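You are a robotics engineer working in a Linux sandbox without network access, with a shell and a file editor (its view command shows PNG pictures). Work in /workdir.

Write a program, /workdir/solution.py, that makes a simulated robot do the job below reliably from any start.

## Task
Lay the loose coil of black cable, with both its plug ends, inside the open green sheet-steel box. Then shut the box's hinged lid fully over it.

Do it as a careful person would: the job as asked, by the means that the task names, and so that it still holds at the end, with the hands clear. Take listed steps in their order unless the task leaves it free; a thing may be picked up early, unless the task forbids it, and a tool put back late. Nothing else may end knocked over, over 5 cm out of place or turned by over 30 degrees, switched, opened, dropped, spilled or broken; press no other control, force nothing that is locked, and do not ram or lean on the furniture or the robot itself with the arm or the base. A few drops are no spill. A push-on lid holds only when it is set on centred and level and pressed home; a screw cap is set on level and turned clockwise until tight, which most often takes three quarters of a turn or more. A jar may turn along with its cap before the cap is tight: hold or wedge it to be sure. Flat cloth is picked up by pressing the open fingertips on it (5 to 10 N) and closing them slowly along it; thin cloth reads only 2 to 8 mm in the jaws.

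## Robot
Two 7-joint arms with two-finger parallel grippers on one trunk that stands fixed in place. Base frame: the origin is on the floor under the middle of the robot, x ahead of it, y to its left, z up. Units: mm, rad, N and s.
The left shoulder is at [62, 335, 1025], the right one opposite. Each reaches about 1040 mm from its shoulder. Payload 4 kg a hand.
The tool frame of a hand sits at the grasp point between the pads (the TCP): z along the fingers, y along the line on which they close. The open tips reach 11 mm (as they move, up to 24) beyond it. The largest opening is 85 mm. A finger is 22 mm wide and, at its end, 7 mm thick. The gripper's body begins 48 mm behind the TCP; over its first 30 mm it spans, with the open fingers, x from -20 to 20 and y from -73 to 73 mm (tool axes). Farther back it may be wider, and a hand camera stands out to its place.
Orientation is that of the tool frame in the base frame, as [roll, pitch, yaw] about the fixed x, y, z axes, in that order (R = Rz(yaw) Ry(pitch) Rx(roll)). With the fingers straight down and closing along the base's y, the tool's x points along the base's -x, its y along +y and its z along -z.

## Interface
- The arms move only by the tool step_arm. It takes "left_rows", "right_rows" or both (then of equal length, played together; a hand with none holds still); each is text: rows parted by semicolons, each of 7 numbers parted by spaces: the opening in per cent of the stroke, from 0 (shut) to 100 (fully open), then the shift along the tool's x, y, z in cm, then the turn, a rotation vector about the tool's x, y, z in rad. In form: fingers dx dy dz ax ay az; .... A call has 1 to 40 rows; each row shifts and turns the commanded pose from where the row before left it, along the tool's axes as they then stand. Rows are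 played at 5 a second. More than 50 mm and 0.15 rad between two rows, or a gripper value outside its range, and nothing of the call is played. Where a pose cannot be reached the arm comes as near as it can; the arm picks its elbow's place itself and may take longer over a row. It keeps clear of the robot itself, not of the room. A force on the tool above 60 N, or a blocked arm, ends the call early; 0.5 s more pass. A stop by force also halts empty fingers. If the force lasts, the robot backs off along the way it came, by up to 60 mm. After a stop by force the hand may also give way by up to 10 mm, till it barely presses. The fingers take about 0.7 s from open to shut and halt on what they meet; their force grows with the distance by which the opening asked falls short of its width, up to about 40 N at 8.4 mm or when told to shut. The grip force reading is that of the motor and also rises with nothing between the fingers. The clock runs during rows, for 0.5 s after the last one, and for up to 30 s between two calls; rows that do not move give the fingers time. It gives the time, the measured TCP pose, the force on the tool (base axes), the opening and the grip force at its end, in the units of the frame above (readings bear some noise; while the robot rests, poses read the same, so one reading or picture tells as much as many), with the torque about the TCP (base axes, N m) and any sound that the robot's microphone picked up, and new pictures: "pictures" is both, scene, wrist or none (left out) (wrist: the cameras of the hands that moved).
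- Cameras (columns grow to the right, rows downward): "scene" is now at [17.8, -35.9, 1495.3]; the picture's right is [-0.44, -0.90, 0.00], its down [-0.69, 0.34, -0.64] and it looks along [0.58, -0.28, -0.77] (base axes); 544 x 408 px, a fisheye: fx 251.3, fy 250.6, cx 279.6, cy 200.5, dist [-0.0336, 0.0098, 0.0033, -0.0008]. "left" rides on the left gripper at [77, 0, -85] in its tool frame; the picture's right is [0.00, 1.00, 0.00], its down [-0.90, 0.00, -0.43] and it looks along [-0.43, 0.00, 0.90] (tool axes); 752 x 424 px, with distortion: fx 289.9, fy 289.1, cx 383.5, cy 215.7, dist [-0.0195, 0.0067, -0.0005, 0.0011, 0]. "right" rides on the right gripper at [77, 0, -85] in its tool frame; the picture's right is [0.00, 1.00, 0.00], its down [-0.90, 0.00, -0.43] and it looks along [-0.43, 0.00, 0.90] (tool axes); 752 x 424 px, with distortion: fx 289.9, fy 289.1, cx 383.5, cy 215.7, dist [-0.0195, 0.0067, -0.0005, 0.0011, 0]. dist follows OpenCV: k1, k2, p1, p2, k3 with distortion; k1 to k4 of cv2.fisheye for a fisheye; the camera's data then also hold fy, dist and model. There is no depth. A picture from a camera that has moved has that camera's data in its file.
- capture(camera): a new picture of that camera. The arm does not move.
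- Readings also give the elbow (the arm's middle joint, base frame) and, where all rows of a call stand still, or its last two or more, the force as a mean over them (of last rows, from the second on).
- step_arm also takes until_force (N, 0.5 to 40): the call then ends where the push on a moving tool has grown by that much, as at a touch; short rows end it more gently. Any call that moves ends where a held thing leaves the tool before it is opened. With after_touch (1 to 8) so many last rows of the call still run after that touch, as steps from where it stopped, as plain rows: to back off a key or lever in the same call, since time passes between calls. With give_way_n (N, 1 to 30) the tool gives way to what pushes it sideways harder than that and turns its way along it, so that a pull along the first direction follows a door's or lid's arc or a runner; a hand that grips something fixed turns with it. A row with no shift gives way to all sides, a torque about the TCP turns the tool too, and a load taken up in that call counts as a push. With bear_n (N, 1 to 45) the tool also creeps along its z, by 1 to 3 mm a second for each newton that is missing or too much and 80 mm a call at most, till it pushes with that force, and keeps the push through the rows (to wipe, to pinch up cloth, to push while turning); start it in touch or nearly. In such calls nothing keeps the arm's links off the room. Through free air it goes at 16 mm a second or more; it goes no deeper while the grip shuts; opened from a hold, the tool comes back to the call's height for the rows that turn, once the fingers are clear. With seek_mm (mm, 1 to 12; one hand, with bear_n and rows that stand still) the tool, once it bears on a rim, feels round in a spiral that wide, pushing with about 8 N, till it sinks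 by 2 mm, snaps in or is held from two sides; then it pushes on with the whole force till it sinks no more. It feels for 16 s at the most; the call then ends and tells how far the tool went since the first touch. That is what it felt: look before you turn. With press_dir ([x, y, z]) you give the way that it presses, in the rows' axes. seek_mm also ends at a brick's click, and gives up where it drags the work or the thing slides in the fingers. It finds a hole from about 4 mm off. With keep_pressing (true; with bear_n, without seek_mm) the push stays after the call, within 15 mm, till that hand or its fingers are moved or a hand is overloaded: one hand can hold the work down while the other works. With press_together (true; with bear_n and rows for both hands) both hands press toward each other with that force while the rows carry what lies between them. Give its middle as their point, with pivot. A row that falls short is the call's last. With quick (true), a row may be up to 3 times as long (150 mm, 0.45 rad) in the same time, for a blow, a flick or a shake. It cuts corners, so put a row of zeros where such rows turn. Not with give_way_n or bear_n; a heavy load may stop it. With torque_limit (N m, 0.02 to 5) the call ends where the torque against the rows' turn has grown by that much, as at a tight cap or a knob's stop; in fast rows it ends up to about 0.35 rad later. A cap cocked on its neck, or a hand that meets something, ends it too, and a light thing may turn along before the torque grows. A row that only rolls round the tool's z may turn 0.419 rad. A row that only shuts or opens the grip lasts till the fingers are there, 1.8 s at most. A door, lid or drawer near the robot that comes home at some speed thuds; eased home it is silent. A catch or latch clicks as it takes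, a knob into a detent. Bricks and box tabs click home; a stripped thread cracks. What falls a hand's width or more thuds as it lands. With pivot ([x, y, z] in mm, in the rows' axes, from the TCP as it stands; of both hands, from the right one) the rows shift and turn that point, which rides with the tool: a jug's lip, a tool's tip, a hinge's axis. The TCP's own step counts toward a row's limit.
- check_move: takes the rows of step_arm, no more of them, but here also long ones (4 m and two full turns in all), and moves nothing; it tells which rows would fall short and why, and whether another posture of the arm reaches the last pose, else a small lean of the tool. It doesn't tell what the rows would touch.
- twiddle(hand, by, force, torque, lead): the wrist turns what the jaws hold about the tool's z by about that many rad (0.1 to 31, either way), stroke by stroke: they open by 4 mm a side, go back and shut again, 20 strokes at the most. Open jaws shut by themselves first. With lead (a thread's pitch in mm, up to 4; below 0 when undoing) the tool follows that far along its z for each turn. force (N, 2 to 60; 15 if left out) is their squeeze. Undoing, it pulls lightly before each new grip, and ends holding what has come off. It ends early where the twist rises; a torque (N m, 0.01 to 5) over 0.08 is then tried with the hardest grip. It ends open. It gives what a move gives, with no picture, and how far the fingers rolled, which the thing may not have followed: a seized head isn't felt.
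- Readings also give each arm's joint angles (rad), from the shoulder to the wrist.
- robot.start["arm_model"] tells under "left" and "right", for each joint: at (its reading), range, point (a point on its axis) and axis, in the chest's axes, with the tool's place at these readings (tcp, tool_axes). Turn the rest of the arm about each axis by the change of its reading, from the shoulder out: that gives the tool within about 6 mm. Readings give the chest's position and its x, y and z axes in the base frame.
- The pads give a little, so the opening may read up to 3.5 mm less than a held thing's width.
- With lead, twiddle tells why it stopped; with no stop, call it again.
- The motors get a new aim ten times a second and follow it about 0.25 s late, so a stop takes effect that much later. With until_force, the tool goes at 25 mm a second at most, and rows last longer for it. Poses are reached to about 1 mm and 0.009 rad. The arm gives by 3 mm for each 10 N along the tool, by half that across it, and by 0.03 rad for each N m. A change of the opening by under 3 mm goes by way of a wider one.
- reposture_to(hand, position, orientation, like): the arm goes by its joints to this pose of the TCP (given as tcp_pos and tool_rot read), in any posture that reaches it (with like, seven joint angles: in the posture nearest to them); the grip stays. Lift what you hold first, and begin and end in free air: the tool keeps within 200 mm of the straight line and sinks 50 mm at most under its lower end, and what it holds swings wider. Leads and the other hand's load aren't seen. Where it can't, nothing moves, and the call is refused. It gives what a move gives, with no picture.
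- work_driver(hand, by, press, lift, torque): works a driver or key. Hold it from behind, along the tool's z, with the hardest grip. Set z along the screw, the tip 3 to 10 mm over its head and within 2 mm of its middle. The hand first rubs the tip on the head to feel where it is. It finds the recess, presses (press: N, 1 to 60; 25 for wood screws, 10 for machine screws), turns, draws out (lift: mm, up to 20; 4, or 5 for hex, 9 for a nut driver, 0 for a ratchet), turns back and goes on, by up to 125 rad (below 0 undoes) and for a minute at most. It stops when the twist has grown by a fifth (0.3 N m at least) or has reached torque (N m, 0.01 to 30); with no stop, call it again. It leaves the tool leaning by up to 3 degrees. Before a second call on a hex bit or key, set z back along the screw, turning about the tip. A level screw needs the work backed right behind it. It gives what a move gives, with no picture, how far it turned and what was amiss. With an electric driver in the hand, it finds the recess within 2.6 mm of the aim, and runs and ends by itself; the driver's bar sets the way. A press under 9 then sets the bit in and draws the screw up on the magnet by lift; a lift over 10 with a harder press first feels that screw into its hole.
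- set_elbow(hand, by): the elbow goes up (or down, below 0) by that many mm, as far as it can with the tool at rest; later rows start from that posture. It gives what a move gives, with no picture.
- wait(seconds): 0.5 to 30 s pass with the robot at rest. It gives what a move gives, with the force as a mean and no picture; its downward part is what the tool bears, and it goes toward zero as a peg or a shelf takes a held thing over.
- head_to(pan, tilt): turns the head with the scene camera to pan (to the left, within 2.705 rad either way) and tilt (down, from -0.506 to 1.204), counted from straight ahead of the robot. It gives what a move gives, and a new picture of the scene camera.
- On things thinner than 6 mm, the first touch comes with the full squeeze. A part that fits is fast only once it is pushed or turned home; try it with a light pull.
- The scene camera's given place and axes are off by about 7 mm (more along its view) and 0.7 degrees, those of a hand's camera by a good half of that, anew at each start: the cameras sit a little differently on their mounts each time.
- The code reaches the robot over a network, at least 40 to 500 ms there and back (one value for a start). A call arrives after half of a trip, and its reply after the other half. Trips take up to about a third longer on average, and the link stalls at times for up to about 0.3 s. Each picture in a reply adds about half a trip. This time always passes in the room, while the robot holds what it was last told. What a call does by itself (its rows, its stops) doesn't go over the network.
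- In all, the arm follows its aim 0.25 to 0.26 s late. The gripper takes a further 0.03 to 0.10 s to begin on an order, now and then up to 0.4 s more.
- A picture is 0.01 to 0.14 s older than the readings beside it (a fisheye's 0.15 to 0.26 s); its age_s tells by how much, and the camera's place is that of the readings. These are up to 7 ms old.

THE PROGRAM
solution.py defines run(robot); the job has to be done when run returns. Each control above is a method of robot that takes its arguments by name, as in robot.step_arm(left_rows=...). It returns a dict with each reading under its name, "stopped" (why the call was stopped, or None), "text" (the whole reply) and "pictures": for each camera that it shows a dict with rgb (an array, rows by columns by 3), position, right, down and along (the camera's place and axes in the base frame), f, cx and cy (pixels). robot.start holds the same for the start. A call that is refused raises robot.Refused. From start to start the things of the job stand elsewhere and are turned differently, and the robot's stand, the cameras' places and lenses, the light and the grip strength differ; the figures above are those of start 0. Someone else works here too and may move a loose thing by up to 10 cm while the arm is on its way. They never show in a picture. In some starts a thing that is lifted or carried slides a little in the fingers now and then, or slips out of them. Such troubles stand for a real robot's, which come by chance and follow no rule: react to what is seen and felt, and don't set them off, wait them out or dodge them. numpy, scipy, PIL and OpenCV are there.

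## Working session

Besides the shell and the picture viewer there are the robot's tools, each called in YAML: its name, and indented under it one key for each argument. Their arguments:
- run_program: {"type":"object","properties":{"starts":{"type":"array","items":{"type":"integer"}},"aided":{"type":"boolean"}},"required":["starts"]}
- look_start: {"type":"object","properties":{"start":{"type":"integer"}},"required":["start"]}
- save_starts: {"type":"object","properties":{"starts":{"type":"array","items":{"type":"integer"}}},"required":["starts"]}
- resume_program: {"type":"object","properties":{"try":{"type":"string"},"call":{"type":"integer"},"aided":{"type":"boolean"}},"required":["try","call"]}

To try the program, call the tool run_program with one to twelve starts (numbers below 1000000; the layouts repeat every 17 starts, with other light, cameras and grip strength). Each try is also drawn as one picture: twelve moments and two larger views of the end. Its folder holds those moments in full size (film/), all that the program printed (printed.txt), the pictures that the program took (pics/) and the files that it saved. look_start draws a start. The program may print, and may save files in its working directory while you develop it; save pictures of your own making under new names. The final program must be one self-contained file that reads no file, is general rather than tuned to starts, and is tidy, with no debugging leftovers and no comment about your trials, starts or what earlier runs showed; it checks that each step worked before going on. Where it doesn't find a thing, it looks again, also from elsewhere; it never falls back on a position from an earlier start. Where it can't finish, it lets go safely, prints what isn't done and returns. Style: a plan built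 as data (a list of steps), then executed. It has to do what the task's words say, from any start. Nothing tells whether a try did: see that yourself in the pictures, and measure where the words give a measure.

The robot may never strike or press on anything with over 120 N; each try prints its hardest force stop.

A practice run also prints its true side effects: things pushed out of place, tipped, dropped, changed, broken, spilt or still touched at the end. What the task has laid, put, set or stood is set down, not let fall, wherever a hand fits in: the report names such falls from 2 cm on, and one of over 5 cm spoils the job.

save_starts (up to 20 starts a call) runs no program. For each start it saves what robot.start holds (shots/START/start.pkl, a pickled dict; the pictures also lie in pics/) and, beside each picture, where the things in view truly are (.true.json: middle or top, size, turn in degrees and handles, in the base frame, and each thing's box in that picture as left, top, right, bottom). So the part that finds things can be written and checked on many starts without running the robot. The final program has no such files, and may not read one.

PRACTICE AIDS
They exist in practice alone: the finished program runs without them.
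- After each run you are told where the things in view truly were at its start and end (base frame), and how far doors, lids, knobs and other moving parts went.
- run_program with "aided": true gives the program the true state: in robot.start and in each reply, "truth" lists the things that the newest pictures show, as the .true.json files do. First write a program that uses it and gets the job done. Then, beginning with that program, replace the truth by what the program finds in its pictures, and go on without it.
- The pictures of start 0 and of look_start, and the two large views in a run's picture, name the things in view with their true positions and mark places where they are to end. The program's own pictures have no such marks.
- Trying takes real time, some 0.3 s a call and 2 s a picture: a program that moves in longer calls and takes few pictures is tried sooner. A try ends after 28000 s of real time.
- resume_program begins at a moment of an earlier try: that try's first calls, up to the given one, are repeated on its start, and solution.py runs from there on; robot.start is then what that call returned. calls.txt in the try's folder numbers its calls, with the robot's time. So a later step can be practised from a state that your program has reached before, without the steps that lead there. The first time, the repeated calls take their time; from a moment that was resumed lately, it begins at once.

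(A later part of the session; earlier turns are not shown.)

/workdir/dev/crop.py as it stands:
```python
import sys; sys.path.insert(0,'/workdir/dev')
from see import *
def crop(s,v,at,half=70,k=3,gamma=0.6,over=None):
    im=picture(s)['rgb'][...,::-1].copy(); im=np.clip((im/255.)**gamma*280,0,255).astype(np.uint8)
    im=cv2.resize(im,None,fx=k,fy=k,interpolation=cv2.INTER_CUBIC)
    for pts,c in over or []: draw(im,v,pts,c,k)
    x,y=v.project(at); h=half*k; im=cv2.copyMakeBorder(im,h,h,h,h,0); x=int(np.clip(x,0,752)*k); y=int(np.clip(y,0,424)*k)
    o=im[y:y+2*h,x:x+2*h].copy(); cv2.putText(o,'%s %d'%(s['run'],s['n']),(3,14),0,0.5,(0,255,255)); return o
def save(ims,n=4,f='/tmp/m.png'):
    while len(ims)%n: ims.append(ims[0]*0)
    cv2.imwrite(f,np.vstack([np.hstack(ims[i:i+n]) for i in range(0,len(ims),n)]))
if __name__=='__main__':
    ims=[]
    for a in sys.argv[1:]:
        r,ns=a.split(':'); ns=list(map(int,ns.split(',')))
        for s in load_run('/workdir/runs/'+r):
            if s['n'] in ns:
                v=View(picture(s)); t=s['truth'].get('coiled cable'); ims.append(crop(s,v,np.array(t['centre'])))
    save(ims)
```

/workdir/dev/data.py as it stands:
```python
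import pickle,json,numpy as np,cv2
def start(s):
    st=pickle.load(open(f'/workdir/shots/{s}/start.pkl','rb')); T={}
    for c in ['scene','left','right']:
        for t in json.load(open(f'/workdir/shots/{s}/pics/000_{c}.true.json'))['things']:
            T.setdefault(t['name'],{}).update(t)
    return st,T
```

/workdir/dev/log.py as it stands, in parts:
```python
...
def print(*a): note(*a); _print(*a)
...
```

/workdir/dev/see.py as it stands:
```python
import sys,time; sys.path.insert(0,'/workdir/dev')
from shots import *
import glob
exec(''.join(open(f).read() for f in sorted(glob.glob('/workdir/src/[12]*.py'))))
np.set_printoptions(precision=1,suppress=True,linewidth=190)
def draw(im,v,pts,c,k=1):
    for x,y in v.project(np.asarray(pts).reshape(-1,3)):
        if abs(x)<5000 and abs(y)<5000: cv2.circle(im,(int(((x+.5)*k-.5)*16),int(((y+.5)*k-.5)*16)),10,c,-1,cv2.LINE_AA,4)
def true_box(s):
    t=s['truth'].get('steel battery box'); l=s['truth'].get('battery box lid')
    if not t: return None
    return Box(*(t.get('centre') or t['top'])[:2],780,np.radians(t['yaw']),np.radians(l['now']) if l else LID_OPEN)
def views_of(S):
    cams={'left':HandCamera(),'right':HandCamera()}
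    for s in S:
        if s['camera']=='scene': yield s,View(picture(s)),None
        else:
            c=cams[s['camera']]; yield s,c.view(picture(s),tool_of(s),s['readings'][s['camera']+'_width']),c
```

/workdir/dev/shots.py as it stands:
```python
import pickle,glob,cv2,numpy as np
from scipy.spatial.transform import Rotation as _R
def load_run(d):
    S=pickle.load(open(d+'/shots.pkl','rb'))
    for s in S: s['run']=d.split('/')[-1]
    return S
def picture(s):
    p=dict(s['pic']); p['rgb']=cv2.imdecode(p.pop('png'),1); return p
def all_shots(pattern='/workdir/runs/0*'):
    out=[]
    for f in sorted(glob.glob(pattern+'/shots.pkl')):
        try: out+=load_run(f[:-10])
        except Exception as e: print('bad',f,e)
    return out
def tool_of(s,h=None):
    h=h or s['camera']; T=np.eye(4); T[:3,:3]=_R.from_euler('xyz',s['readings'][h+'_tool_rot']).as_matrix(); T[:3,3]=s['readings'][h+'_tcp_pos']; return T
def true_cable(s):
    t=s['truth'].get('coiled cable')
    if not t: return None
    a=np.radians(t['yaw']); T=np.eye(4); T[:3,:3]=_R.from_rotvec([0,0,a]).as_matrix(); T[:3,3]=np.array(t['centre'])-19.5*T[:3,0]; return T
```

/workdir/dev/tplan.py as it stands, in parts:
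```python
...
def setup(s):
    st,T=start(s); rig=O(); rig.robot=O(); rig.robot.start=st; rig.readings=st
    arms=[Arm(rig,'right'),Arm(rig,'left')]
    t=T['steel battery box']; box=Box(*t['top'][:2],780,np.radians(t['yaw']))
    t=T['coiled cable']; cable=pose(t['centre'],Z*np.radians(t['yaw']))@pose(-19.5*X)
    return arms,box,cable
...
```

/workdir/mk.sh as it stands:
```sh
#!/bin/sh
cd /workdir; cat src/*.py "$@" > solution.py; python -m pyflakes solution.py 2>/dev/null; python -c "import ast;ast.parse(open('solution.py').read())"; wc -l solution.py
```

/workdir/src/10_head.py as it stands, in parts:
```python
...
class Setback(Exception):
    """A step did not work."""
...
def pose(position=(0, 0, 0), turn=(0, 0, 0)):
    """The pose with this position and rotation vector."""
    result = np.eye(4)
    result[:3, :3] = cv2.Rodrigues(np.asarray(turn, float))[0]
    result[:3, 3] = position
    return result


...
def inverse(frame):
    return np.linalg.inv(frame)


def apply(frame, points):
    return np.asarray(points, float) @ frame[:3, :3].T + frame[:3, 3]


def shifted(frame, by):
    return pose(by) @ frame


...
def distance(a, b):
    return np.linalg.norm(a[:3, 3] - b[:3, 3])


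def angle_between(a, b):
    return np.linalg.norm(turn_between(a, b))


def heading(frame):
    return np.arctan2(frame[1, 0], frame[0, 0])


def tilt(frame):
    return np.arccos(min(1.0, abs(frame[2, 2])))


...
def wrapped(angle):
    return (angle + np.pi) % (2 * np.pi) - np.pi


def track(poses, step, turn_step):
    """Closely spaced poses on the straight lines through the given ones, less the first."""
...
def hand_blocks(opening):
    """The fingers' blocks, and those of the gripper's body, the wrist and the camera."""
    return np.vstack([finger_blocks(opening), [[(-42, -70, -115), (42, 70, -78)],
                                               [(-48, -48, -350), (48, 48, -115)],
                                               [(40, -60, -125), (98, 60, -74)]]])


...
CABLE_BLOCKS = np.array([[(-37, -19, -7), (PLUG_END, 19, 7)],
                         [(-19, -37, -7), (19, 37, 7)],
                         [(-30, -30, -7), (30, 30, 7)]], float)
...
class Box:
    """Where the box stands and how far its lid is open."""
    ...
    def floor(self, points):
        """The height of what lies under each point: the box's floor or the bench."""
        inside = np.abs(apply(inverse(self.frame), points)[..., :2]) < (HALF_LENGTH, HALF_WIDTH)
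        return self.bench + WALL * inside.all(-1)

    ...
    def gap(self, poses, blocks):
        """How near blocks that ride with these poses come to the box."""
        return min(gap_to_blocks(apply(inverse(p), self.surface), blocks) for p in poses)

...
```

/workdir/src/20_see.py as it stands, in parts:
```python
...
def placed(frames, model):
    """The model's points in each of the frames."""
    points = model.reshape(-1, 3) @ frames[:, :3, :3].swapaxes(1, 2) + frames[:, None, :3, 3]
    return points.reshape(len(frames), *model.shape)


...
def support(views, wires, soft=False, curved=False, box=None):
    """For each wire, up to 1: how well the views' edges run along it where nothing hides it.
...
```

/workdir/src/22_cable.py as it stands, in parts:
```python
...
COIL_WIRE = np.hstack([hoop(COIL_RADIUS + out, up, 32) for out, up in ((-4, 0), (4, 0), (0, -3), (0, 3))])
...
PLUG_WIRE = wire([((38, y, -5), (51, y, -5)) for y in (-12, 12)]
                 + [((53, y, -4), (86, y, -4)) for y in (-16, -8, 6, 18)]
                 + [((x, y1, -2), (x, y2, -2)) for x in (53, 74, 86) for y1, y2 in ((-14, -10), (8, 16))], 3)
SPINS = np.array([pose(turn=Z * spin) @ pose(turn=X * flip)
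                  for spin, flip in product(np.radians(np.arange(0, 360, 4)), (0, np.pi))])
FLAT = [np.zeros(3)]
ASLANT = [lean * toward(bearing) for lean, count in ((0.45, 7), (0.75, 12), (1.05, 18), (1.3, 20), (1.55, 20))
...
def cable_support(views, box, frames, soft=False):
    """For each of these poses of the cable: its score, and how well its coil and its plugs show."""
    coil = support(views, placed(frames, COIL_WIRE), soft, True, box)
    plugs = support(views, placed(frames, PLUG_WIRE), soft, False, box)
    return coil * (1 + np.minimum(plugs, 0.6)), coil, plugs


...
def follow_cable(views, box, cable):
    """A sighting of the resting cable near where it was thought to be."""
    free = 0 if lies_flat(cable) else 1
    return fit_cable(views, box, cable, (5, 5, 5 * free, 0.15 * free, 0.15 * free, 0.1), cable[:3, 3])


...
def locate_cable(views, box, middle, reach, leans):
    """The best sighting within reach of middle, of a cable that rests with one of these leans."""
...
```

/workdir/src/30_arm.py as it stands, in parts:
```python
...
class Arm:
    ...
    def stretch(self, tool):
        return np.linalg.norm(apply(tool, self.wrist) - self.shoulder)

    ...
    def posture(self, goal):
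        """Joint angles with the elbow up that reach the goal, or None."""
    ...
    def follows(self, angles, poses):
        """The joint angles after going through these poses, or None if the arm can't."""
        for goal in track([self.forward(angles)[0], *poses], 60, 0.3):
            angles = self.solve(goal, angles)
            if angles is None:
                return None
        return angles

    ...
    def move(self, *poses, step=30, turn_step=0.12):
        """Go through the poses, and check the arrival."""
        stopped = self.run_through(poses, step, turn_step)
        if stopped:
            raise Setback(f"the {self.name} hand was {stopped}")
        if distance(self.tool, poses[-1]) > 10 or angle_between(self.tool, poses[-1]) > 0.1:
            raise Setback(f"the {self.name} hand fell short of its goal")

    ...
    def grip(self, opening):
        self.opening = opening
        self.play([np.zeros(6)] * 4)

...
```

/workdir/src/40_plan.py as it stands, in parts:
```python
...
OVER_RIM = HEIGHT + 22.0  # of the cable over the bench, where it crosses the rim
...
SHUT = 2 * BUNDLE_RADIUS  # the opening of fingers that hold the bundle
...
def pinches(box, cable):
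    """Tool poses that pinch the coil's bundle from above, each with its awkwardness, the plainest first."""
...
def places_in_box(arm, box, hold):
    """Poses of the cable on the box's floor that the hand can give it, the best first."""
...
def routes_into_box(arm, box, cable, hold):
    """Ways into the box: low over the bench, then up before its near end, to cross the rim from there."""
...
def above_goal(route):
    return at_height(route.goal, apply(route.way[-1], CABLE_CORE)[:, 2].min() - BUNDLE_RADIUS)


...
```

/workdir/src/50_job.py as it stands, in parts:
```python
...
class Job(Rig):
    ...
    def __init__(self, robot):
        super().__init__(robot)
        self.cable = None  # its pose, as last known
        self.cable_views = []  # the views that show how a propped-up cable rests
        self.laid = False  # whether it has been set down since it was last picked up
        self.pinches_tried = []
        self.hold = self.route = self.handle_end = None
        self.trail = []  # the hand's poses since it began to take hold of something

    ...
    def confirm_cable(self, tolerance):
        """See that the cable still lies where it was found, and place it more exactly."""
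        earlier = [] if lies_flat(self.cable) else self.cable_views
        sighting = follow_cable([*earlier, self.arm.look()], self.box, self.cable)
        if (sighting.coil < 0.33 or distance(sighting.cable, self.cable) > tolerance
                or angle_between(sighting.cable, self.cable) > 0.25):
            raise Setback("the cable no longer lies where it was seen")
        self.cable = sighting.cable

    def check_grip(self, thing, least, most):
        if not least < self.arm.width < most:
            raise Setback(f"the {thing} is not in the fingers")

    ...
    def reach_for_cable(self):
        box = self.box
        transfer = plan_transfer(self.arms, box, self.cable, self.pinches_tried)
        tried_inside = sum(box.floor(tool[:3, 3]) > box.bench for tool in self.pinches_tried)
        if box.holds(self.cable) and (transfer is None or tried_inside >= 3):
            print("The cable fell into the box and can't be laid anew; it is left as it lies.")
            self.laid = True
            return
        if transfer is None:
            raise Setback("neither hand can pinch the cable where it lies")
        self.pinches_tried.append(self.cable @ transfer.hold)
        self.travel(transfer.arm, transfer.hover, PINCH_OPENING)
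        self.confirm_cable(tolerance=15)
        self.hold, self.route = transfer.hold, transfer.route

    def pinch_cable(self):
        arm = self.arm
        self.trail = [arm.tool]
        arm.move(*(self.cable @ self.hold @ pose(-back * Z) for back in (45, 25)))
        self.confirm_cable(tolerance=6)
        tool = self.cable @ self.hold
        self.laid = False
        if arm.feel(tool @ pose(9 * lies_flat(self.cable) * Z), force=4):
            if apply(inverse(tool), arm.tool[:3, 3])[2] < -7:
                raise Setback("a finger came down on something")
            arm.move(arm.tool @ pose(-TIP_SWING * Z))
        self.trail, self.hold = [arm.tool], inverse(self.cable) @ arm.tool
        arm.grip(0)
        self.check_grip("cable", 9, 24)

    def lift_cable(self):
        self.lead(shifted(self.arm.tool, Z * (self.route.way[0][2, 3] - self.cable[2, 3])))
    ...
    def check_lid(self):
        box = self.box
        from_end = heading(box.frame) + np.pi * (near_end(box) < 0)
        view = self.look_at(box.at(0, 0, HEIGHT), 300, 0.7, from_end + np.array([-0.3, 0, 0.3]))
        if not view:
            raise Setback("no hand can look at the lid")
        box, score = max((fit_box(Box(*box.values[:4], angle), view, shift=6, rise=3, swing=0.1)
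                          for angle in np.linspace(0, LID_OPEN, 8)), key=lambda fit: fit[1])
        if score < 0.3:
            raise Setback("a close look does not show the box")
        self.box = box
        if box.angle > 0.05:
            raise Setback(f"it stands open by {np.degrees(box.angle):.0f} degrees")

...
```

```bash
cd /workdir; export OMP_NUM_THREADS=1; cat > dev/t1.py <<'E'
import sys; sys.path.insert(0,'/workdir/dev')
from crop import *
ims=[]
r=sys.argv[1]; ns=list(map(int,sys.argv[2].split(',')))
for s,v,c in views_of(load_run('/workdir/runs/'+r)):
    if s['n'] in ns:
        box=Box(*s['box']); T=true_cable(s); t=s['truth']['coiled cable']
        g=locate_cable([v],box,T[:3,3],60,FLAT); C=g.cable
        o=[]
        for flip in (0,np.pi):
            T0=T.copy(); T0[2,3]=box.floor(T[:3,3])+7
            h=follow_cable([v],box,T0@pose(turn=X*flip)); o.append('%.2f %.2f yawerr %.0f'%(h.coil,h.plugs,np.degrees(wrapped(heading(h.cable)-heading(T)))))
        print(s['n'],c.shift,'found %.2f %.2f flip %d yawerr %.0f'%(g.coil,g.plugs,C[2,2]<0,np.degrees(wrapped(heading(C)-heading(T)))),o)
        ims.append(crop(s,v,np.array(t['centre']),half=130,k=2,gamma=0.7,over=[(apply(C,np.hstack([COIL_WIRE[:,:64],PLUG_WIRE])[0]),(0,255,255))]))
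save(ims,3)
E
python dev/t1.py 011_start0 8,10,12,22,54,67
```

```text
8 [-0.5  1.6  5.2] found 0.74 0.55 flip 1 yawerr 14 ['0.74 0.53 yawerr 9', '0.74 0.55 yawerr 14']
10 [-0.5  1.   5.1] found 0.80 0.61 flip 0 yawerr -0 ['0.79 0.60 yawerr -0', '0.81 0.44 yawerr 0']
12 [-0.4  1.   4.9] found 0.76 0.61 flip 0 yawerr 0 ['0.71 0.59 yawerr 1', '0.77 0.30 yawerr 2']
22 [-0.1  0.9  4.8] found 0.82 0.60 flip 0 yawerr -1 ['0.81 0.58 yawerr -1', '0.84 0.43 yawerr 1']
54 [0.3 0.1 4.7] found 0.77 0.61 flip 0 yawerr -1 ['0.72 0.63 yawerr -1', '0.76 0.38 yawerr 1']
67 [0.2 0.8 4.9] found 0.63 0.60 flip 0 yawerr -1 ['0.58 0.60 yawerr -1', '0.60 0.44 yawerr -4']
```

View /tmp/m.png

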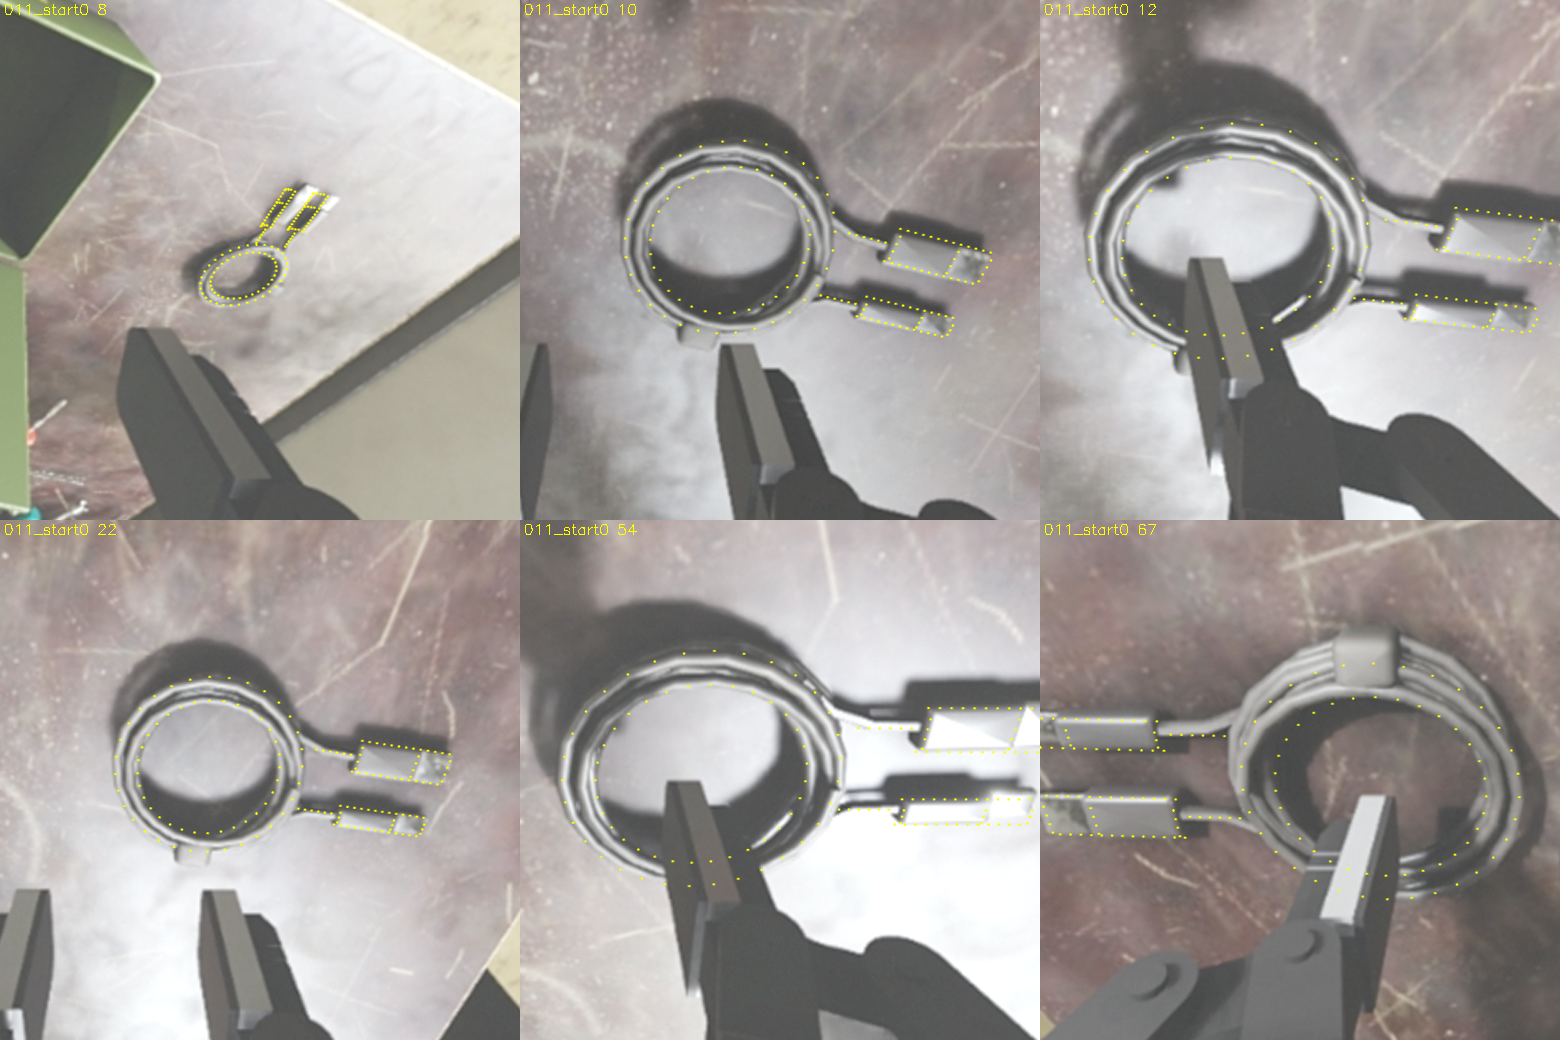

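```bash
cd /workdir; export OMP_NUM_THREADS=1; cat > dev/t2.py <<'E'
import sys; sys.path.insert(0,'/workdir/dev')
from tplan import *
arms,box,cable=setup(0)
box=Box(694.9,-156.7,775.5,np.radians(315.8))
cable=pose((502.8,91.2,782.5),Z*np.radians(-121))@pose(-19.5*X)
for k,(aw,tool) in enumerate(pinches(box,cable)[:8]):
    hold, hover = inverse(cable) @ tool, tool @ pose(-Z * 75)
    for arm in arms:
        a=arm.posture(hover)
        pl=list(places_in_box(arm,box,hold))
        print(k,'%.2f'%aw,arm.name,a,len(pl),[round(arm.stretch(shifted(p@hold,Z*OVER_RIM))) for p in pl][:5],[round(tilt(p),2) for p in pl][:5])
        if a is None: continue
        for route in list(routes_into_box(arm,box,cable,hold))[:2]:
            corners=[*route.way,above_goal(route),route.goal]; way=track(corners,20,0.2); tools=[p@hold for p in way]
            print('    ',round(max(arm.stretch(p) for p in tools)),round(box.gap(way,CABLE_BLOCKS)),round(box.gap(tools,hand_blocks(SHUT))),arm.follows(a,[p@hold for p in corners]))
E
python dev/t2.py
```

```text
0 0.00 right [ 0.78  0.99 -0.    0.8   0.    1.35  1.82] 1 [674] [np.float64(0.0)]
     673 18 10 None
     673 18 10 [ 0.67  1.16  0.99  1.01 -0.91  1.35 -2.2 ]
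0 0.00 left None 0 [] []
1 0.00 right [ 0.78  0.99 -0.    0.8   0.    1.35 -1.32] 8 [704, 668, 678, 663, 630] [np.float64(0.0), np.float64(0.12), np.float64(0.12), np.float64(0.12), np.float64(0.24)]
     703 18 8 [ 0.38  1.12  0.46  0.8  -0.43  1.29 -2.38]
     703 18 8 None
1 0.00 left [0.4  0.63 0.   1.54 0.   0.97 0.15] 0 [] []
2 0.26 right [ 0.77  0.99 -0.    0.8   0.    1.35  1.57] 3 [673, 661, 681] [np.float64(0.0), np.float64(0.0), np.float64(0.0)]
     672 16 10 None
     672 16 10 [ 0.66  1.15  0.96  1.02 -0.88  1.34 -2.2 ]
2 0.26 left [ 0.42  0.65  0.04  1.51 -0.03  0.98 -2.72] 0 [] []
3 0.26 right [ 0.77  0.99 -0.    0.8   0.    1.35 -1.57] 9 [705, 697, 669, 681, 664] [np.float64(0.0), np.float64(0.0), np.float64(0.12), np.float64(0.12), np.float64(0.12)]
     704 16 7 [ 0.36  1.12  0.42  0.79 -0.4   1.29 -2.4 ]
     704 16 7 None
3 0.26 left [0.4  0.65 0.   1.51 0.   0.98 0.4 ] 0 [] []
4 0.26 right [ 0.79  0.98 -0.    0.82  0.    1.34  2.07] 2 [675, 668] [np.float64(0.0), np.float64(0.0)]
     674 16 10 None
     674 16 10 [ 0.68  1.17  1.02  1.01 -0.93  1.37 -2.19]
4 0.26 left None 0 [] []
5 0.26 right [ 0.79  0.98 -0.    0.82  0.    1.34 -1.07] 10 [703, 709, 688, 666, 676] [np.float64(0.0), np.float64(0.0), np.float64(0.0), np.float64(0.12), np.float64(0.12)]
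     702 16 7 [ 0.39  1.12  0.49  0.81 -0.46  1.29 -2.36]
     702 16 7 None
5 0.26 left [ 0.4   0.62  0.    1.57 -0.    0.95 -0.12] 0 [] []
6 0.52 right [ 0.75  0.99 -0.    0.8   0.    1.35  1.32] 3 [666, 657, 679] [np.float64(0.0), np.float64(0.0), np.float64(0.0)]
     667 17 12 None
     668 17 12 [ 0.66  1.13  0.94  1.06 -0.86  1.31 -2.19]
6 0.52 left [ 0.41  0.66  0.01  1.49 -0.    0.99 -2.48] 0 [] []
7 0.52 right [ 0.75  0.99 -0.    0.8   0.    1.35 -1.82] 9 [711, 699, 690, 676, 688] [np.float64(0.0), np.float64(0.0), np.float64(0.0), np.float64(0.12), np.float64(0.12)]
     710 17 7 [ 0.36  1.14  0.4   0.74 -0.38  1.31 -2.42]
     710 17 7 None
7 0.52 left [0.41 0.66 0.   1.49 0.   0.99 0.66] 0 [] []
```

```bash
cd /workdir; export OMP_NUM_THREADS=1; python - <<'E'
p='src/22_cable.py'; s=open(p).read()
s=s.replace('''SPINS = np.array([pose(turn=Z * spin) @ pose(turn=X * flip)
                  for spin, flip in product(np.radians(np.arange(0, 360, 4)), (0, np.pi))])
''','''SPINS = np.array([pose(turn=Z * spin) for spin in np.radians(np.arange(0, 360, 4))])
''')
s=s.replace('''    plugs = support(views, placed(frames, PLUG_WIRE), soft, False, box)
''','''    plugs = np.maximum(*(support(views, placed(frames, PLUG_WIRE * (1, way_up, way_up)), soft, False, box)
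                         for way_up in (1, -1)))
''')
s=s.replace("(5, 5, 5 * free, 0.15 * free, 0.15 * free, 0.1)","(5, 5, 5 * free, 0.15 * free, 0.15 * free, 0.16)")
open(p,'w').write(s)
E
cat > dev/t3.py <<'E'
import sys; sys.path.insert(0,'/workdir/dev')
from see import *
rng=np.random.default_rng(0); E=[]
for r in sorted(glob.glob('/workdir/runs/0[01][189]_*'))[int(sys.argv[1])::2]:
  try: S=load_run(r)
  except Exception: continue
  for s,v,c in views_of([s for s in S if s['step'] in('reach_for_cable','find_box','find_cable')]):
    if s['step']=='reach_for_cable' and 'coiled cable' in s['truth'] and s['truth']['coiled cable']['tilt']<2 and true_box(s):
        T=true_cable(s); box=true_box(s)
        if distance(T,tool_of(s))>110: continue
        o=[]
        for k in range(4):
            T0=shifted(T@pose(turn=Z*0.25*rng.choice([-1,1])),np.r_[rng.normal(size=2)*5,0]); h=follow_cable([v],box,T0)
            o.append((h.coil,h.plugs,distance(h.cable,T),np.degrees(angle_between(h.cable,T))))
        E+=o
E=np.array(E); print(len(E),'coil',np.percentile(E[:,0],[0,2,10,50]).round(2).tolist(),'dist',np.percentile(E[:,2],[50,90,98,100]),'yaw',np.percentile(E[:,3],[50,90,98,100]))
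E
python dev/t3.py 0 & python dev/t3.py 1; wait
```

```text
80 coil [0.72, 0.72, 0.74, 0.77] dist [2.1 2.8 4.3 4.3] yaw [ 1.7  2.5  3.3 11.3]
80 coil [0.71, 0.71, 0.74, 0.8] dist [2.1 3.4 4.4 4.4] yaw [1.7 2.3 2.6 2.7]
```

```bash
cd /workdir; cat > lg.sh <<'E'
#!/bin/sh
# compact log view: lg.sh run [grep pattern]
cut -c1-230 /workdir/runs/$1/log.txt | sed 's/ q\[[^]]*\]//; s/stopped in row \([0-9]*\) ([a-z]* hand): the force on the tool changed by as much as was asked/TOUCH r\1/; s/\.0\([],)]\)/\1/g' | grep -E "${2:-.}"
E
chmod +x lg.sh; ./lg.sh 011_start1 '>|Could|TOUCH|heard|ease'
python - <<'E'
p='/workdir/src/50_job.py'; s=open(p).read()
s=s.replace("self.pinches_tried","self.failed_pinches").replace("tried_inside","failed_inside")
s=s.replace('''        """See that the cable still lies where it was found, and place it more exactly."""''','''        """The cable's pose in a new look, which must show it about where it was found."""''')
s=s.replace('''angle_between(sighting.cable, self.cable) > 0.25):
            raise Setback("the cable no longer lies where it was seen")
        self.cable = sighting.cable
''','''angle_between(sighting.cable, self.cable) > 0.3):
            raise Setback("the cable no longer lies where it was seen")
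        return sighting.cable
''')
s=s.replace("        self.confirm_cable(tolerance=15)\n","        self.cable = self.confirm_cable(tolerance=15)\n")
s=s.replace('''        self.failed_pinches.append(self.cable @ transfer.hold)
''','''        self.failed_pinches.append(self.cable @ transfer.hold)  # till it has worked
''')
s=s.replace('''        arm = self.arm
        self.trail = [arm.tool]
        arm.move(*(self.cable @ self.hold @ pose(-back * Z) for back in (45, 25)))
        self.confirm_cable(tolerance=6)
        tool = self.cable @ self.hold
''','''        arm, tool = self.arm, self.cable @ self.hold
        self.trail = [arm.tool]
        arm.move(tool @ pose(-45 * Z), tool @ pose(-25 * Z))
        self.confirm_cable(tolerance=8)
''')
s=s.replace('''        arm.grip(0)
        self.check_grip("cable", 9, 24)
''','''        arm.grip(0)
        self.check_grip("cable", 9, 24)
        self.failed_pinches.pop()
''')
s=s.replace("shift=6, rise=3, swing=0.1)","shift=5, swing=0.1)")
open(p,'w').write(s)
E
./mk.sh dev/log.py
```

```text
      > locate_box [ 659.  -121.3  778.3] yaw 316.3 lid 105.0 ERR [ 1.  -1.3 -1.7] 2.1s
      > fit_box score 0.56 [ 659.7 -118.1  775.1] yaw 315.5 lid 105.0 ERR [ 1.7  1.9 -4.9] 0.6s
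      > locate_cable score 0.63 coil 0.49 plugs 0.29 at [1126.3  -36.5  782.1] yaw 98 tilt 0 ERR [ 612.3 -205.5   -4.9] -170 1.3s
      > locate_cable score 1.07 coil 0.68 plugs 0.58 at [516.9 171.9 782.1] yaw -94 tilt 0 ERR [ 2.9  2.9 -4.9] -2 1.1s
      > plan_transfer left around 165 lean 0.00 IN turn 1.8 goal tilt 0.24 1.9s
      > follow_cable score 1.13 coil 0.76 plugs 0.49 at [512.  170.  782.1] yaw -92 tilt 0 ERR [-2.   1.  -4.9] -0 0.3s
      > follow_cable score 0.21 coil 0.20 plugs 0.05 at [510.9 172.3 782.1] yaw -95 tilt 0 ERR [ 52.9 -23.7  -4.9] -0 0.3s
Could not pinch the coil: the cable no longer lies where it was seen.
      > locate_cable score 0.87 coil 0.64 plugs 0.36 at [458.2 198.5 782.1] yaw -84 tilt 0 ERR [ 0.2  2.5 -4.9] 11 1.0s
      > plan_transfer right around 180 lean 0.00 BENCH turn 0.0 goal tilt 0.00 2.7s
      > follow_cable score 1.11 coil 0.77 plugs 0.43 at [456.5 197.6 782.1] yaw -96 tilt 0 ERR [-1.5  1.6 -4.9] -1 0.4s
      > follow_cable score 0.95 coil 0.69 plugs 0.37 at [455.5 197.7 782.1] yaw -95 tilt 0 ERR [-2.5  1.7 -4.9] 0 0.5s
 25   75.3 pinch_cable r [459, 246.9, 803] w36.0 F[-0.3, -0.3, 1.6] TOUCH r9 
Could not lift the cable: the cable is not in the fingers.
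      > locate_cable score 1.18 coil 0.74 plugs 0.59 at [451.2 201.6 782.1] yaw -98 tilt 0 ERR [-3.8 -1.4 -4.9] 1 1.4s
      > plan_transfer right around 180 lean 0.00 IN turn 5.3 goal tilt 0.00 3.5s
      > follow_cable score 1.09 coil 0.72 plugs 0.50 at [457.6 202.7 782.1] yaw -101 tilt 0 ERR [ 2.6 -0.3 -4.9] -2 0.3s
      > follow_cable score 0.88 coil 0.62 plugs 0.43 at [459.2 201.2 782.1] yaw -102 tilt 0 ERR [ 4.2 -1.8 -4.9] -3 0.3s
 36  101.4 pinch_cable r [467.9, 249.9, 802.9] w36.2 F[0.4, -1.2, 0.7] TOUCH r8 
      > fit_box score 0.28 [ 659.9 -120.5  775.1] yaw 317.2 lid 105.0 ERR [ 1.9 -0.5 -4.9] 0.7s
      > fit_cable score 0.92 coil 0.58 plugs 0.62 at [531.2  14.1 880.8] yaw -39 tilt 2 ERR [ 3.2  2.1 -2.2] -3 0.5s
 44  137.0 set_cable_down r [637.3, -97.8, 816.8] w13.5 F[0.7, 1.3, -0.6] TOUCH r35 
      > locate_cable score 0.99 coil 0.74 plugs 0.34 at [ 675.  -128.2  785.1] yaw -41 tilt 0 ERR [ 2.   1.8 -5.9] -5 1.5s
      > fit_box score 0.58 [ 658.2 -119.7  779.9] yaw 315.0 lid 105.1 ERR [ 0.2  0.3 -0.1] 0.7s
      > fit_box score 0.51 [ 658.5 -119.9  778.6] yaw 315.3 lid 104.0 ERR [ 0.5  0.1 -1.4] 0.8s
 59  180.7 ease_lid_down l [609.7, -125.3, 906.7] w8.0 F[-0.7, -1.7, 0.6]  
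 60  189.3 ease_lid_down l [604, -127.4, 884.2] w8.0 F[-0.6, 0.6, 1.8]  
 61  191.7 ease_lid_down l [603.9, -127.5, 884] w8.0 F[-0.1, 0.1, 1.5] TOUCH r9 
 62  193.7 ease_lid_down l [603.9, -127.5, 883.9] w31.7 F[-0.3, 0.2, 0.3]  
 63  196.1 ease_lid_down l [552.8, -80, 978] w31.7 F[0.3, -0.5, 0]  
      > fit_box score 0.58 [ 659.1 -116.6  784.5] yaw 315.7 lid -1.7 ERR [-0.9  2.4  4.5] 0.5s
      > fit_box score 0.58 [ 659.1 -116.6  784.5] yaw 315.6 lid -1.7 ERR [-0.9  2.4  4.5] 0.5s
      > fit_box score 0.58 [ 659.1 -116.6  784.4] yaw 315.6 lid -1.7 ERR [-0.9  2.4  4.4] 0.6s
      > fit_box score 0.40 [ 659.2 -116.2  785.5] yaw 316.6 lid 75.2 ERR [-0.8  2.8  5.5] 0.5s
      > fit_box score 0.40 [ 658.5 -114.1  788.4] yaw 314.9 lid 75.6 ERR [-1.5  4.9  8.4] 0.5s
      > fit_box score 0.40 [ 658.3 -114.1  788.4] yaw 314.8 lid 75.6 ERR [-1.7  4.9  8.4] 0.5s
      > fit_box score 0.40 [ 659.1 -116.   785.8] yaw 316.5 lid 75.2 ERR [-0.9  3.   5.8] 0.5s
      > fit_box score 0.42 [ 658.7 -116.5  785.6] yaw 315.4 lid 120.8 ERR [-1.3  2.5  5.6] 0.5s
1293 solution.py
```

run_program:
  starts: [2,3,4,5,6,7,8,9]
  aided: true

```text
start 2: the program ran to its end; ended at 285 s after 89 calls; force stops 0; side effects: none; picture: runs/012_start2/film.png
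truly, at the start (base frame, mm): coiled cable middle [456.0, 166.0, 787.0], turned 30.0 degrees; steel battery box top [658.0, -120.0, 783.0], turned -45.0 degrees; battery box lid middle [724.0, -54.0, 927.0], turned to 105.0 degrees (shut 0.0, open 105.0)
truly, at the end (base frame, mm): battery box lid middle [657.0, -124.0, 859.0], turned to -0.0 degrees (shut 0.0, open 105.0)
truly, parts that move: battery box lid turns from 0 (shut) to 105 (open) degrees: 105 at the start, -0 to 105 on the way, -0 at the end; transmitter model wheel turns from 0 (shut) to 360 (open) degrees: -0 at the start, -0 to -0 on the way, -0 at the end; pitch stick turns from 0 (shut) to 24 (open) degrees: -0.1 at the start, -0.1 to -0.1 on the way, -0.1 at the end; roll stick turns from 0 (shut) to 22 (open) degrees: -0 at the start, -0 to -0 on the way, -0 at the end; yaw stick turns from 0 (shut) to 22 (open) degrees: -0 at the start, -0 to -0 on the way, -0 at the end
Could not carry the cable: the right hand was stopped in row 15 (right hand): the held thing left the tool; the commanded pose is now the measured one.
Could not ease the lid down: the lid did not come to rest.
Could not see the lid shut: it stands open by 102 degrees.
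Could not see the lid shut: reposture_to was refused: it found no way there; nothing moved.
Could not grip the handle: the handle is not in the fingers.
The cable lies in the box and the lid is shut.

start 3: the program ran to its end; ended at 163 s after 45 calls; force stops 0; side effects: none; picture: runs/012_start3/film.png
truly, at the start (base frame, mm): coiled cable middle [379.0, 93.0, 787.0], turned 143.0 degrees; steel battery box top [693.0, -85.0, 783.0], turned -45.0 degrees; battery box lid middle [759.0, -19.0, 927.0], turned to 105.0 degrees (shut 0.0, open 105.0)
truly, at the end (base frame, mm): battery box lid middle [696.0, -86.0, 859.0], turned to -0.0 degrees (shut 0.0, open 105.0)
truly, parts that move: battery box lid turns from 0 (shut) to 105 (open) degrees: 105 at the start, -0 to 105 on the way, -0 at the end; transmitter model wheel turns from 0 (shut) to 360 (open) degrees: -0 at the start, -0 to -0 on the way, -0 at the end
The cable lies in the box and the lid is shut.

start 4: the program ran to its end; ended at 162 s after 45 calls; force stops 0; side effects: none; picture: runs/012_start4/film.png
truly, at the start (base frame, mm): coiled cable middle [400.0, 50.0, 787.0], turned -15.0 degrees; steel battery box top [622.0, -85.0, 783.0], turned -45.0 degrees; battery box lid middle [688.0, -19.0, 927.0], turned to 105.0 degrees (shut 0.0, open 105.0); steel battery box middle [622.0, -85.0, 817.0], turned -45.0 degrees; orange left-turning propeller middle [725.0, 89.0, 783.0], turned -126.0 degrees
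truly, at the end (base frame, mm): battery box lid middle [622.0, -86.0, 859.0], turned to -0.0 degrees (shut 0.0, open 105.0)
truly, parts that move: battery box lid turns from 0 (shut) to 105 (open) degrees: 105 at the start, -0 to 105 on the way, -0 at the end; beeper switch turns from -16 (shut) to 16 (open) degrees: -16 at the start, -16 to -16 on the way, -16 at the end; transmitter model wheel turns from 0 (shut) to 360 (open) degrees: -0 at the start, -0 to -0 on the way, -0 at the end; pitch stick turns from 0 (shut) to 24 (open) degrees: -0.1 at the start, -0.1 to -0.1 on the way, -0.1 at the end; roll stick turns from 0 (shut) to 22 (open) degrees: -0 at the start, -0 to -0 on the way, -0 at the end; transmitter cal key slides from 0 (shut) to 1 (open) mm: -0 at the start, -0 to -0 on the way, -0 at the end
The cable lies in the box and the lid is shut.

start 5: the program ran to its end; ended at 181 s after 53 calls; force stops 0; side effects: none; picture: runs/012_start5/film.png
truly, at the start (base frame, mm): coiled cable middle [536.0, 142.0, 787.0], turned 153.0 degrees; steel battery box top [658.0, -120.0, 783.0], turned -45.0 degrees; battery box lid middle [724.0, -54.0, 927.0], turned to 105.0 degrees (shut 0.0, open 105.0)
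truly, at the end (base frame, mm): battery box lid middle [656.0, -123.0, 859.0], turned to -0.0 degrees (shut 0.0, open 105.0)
truly, parts that move: battery box lid turns from 0 (shut) to 105 (open) degrees: 105 at the start, 0 to 105 on the way, -0 at the end; beeper switch turns from -16 (shut) to 16 (open) degrees: -16 at the start, -16 to -16 on the way, -16 at the end; transmitter model wheel turns from 0 (shut) to 360 (open) degrees: -0 at the start, -0 to -0 on the way, -0 at the end; pitch stick turns from 0 (shut) to 24 (open) degrees: -0.1 at the start, -0.1 to -0.1 on the way, -0.1 at the end; roll stick turns from 0 (shut) to 22 (open) degrees: -0 at the start, -0 to -0 on the way, -0 at the end; transmitter cal key slides from 0 (shut) to 1 (open) mm: -0 at the start, -0 to -0 on the way, -0 at the end
Could not pinch the coil: the cable no longer lies where it was seen.
The cable lies in the box and the lid is shut.

start 6: the program ran to its end; ended at 148 s after 42 calls; force stops 0; side effects: none; picture: runs/012_start6/film.png
truly, at the start (base frame, mm): coiled cable middle [395.0, 48.0, 787.0], turned 59.0 degrees; steel battery box top [693.0, -156.0, 783.0], turned -45.0 degrees; battery box lid middle [759.0, -89.0, 927.0], turned to 105.0 degrees (shut 0.0, open 105.0)
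truly, at the end (base frame, mm): battery box lid middle [692.0, -157.0, 859.0], turned to -0.0 degrees (shut 0.0, open 105.0)
truly, parts that move: battery box lid turns from 0 (shut) to 105 (open) degrees: 105 at the start, -0 to 105 on the way, -0 at the end; transmitter model wheel turns from 0 (shut) to 360 (open) degrees: -0 at the start, -0 to -0 on the way, -0 at the end; pitch stick turns from 0 (shut) to 24 (open) degrees: -0.1 at the start, -0.1 to -0.1 on the way, -0.1 at the end; roll stick turns from 0 (shut) to 22 (open) degrees: -0 at the start, -0 to -0 on the way, -0 at the end; throttle stick turns from -24 (shut) to 24 (open) degrees: -24 at the start, -24 to -24 on the way, -24 at the end
The cable lies in the box and the lid is shut.

start 7: the program ran to its end; ended at 204 s after 69 calls; force stops 0; side effects: none; picture: runs/012_start7/film.png
truly, at the start (base frame, mm): coiled cable middle [418.0, 277.0, 787.0], turned 138.0 degrees; steel battery box top [622.0, -85.0, 783.0], turned -45.0 degrees; battery box lid middle [688.0, -19.0, 927.0], turned to 105.0 degrees (shut 0.0, open 105.0)
truly, at the end (base frame, mm): battery box lid middle [620.0, -87.0, 859.0], turned to -0.0 degrees (shut 0.0, open 105.0)
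truly, parts that move: battery box lid turns from 0 (shut) to 105 (open) degrees: 105 at the start, -0 to 105 on the way, -0 at the end; transmitter model wheel turns from 0 (shut) to 360 (open) degrees: -0 at the start, -0 to -0 on the way, -0 at the end; pitch stick turns from 0 (shut) to 24 (open) degrees: -0.1 at the start, -0.1 to -0.1 on the way, -0.1 at the end; roll stick turns from 0 (shut) to 22 (open) degrees: -0 at the start, -0 to -0 on the way, -0 at the end; transmitter back key slides from 0 (shut) to 1 (open) mm: -0 at the start, -0 to -0 on the way, -0 at the end; transmitter cal key slides from 0 (shut) to 1 (open) mm: -0 at the start, -0 to -0 on the way, -0 at the end
Could not carry the cable: the right hand was stopped in row 12 (right hand): the held thing left the tool; the commanded pose is now the measured one.
Could not carry the cable: the right hand was stopped in row 27 (right hand): the held thing left the tool; the commanded pose is now the measured one.
The cable lies in the box and the lid is shut.

start 8: the program ran to its end; ended at 160 s after 51 calls; force stops 0; side effects: none; picture: runs/012_start8/film.png
truly, at the start (base frame, mm): coiled cable middle [434.0, -5.0, 787.0], turned 137.0 degrees; steel battery box top [622.0, -156.0, 783.0], turned -45.0 degrees; battery box lid middle [688.0, -89.0, 927.0], turned to 105.0 degrees (shut 0.0, open 105.0)
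truly, at the end (base frame, mm): battery box lid middle [622.0, -157.0, 859.0], turned to -0.0 degrees (shut 0.0, open 105.0)
truly, parts that move: battery box lid turns from 0 (shut) to 105 (open) degrees: 105 at the start, -0 to 105 on the way, -0 at the end; transmitter model wheel turns from 0 (shut) to 360 (open) degrees: -0 at the start, -0 to -0 on the way, -0 at the end; roll stick turns from 0 (shut) to 22 (open) degrees: -0 at the start, -0 to -0 on the way, -0 at the end; front left motor turns from 0 (shut) to 360 (open) degrees: -0 at the start, -0 to -0 on the way, -0 at the end
Could not pinch the coil: the cable no longer lies where it was seen.
The cable lies in the box and the lid is shut.

start 9: the program ran to its end; ended at 230 s after 67 calls; force stops 0; side effects: none; picture: runs/012_start9/film.png
truly, at the start (base frame, mm): coiled cable middle [540.0, 183.0, 787.0], turned 145.0 degrees; steel battery box top [693.0, -85.0, 783.0], turned -45.0 degrees; battery box lid middle [759.0, -19.0, 927.0], turned to 105.0 degrees (shut 0.0, open 105.0)
truly, at the end (base frame, mm): battery box lid middle [690.0, -84.0, 859.0], turned to -0.0 degrees (shut 0.0, open 105.0)
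truly, parts that move: battery box lid turns from 0 (shut) to 105 (open) degrees: 105 at the start, -0 to 105 on the way, -0 at the end; beeper switch turns from -16 (shut) to 16 (open) degrees: -16 at the start, -16 to -16 on the way, -16 at the end; transmitter model wheel turns from 0 (shut) to 360 (open) degrees: -0 at the start, -0 to -0 on the way, -0 at the end; roll stick turns from 0 (shut) to 22 (open) degrees: -0 at the start, -0 to -0 on the way, -0 at the end; yaw stick turns from 0 (shut) to 22 (open) degrees: -0 at the start, -0 to -0 on the way, -0 at the end
Could not ease the lid down: something holds the lid up.
Could not see the lid shut: it stands open by 103 degrees.
58 ease_lid_down ['heard: thud']
The cable lies in the box and the lid is shut.
```

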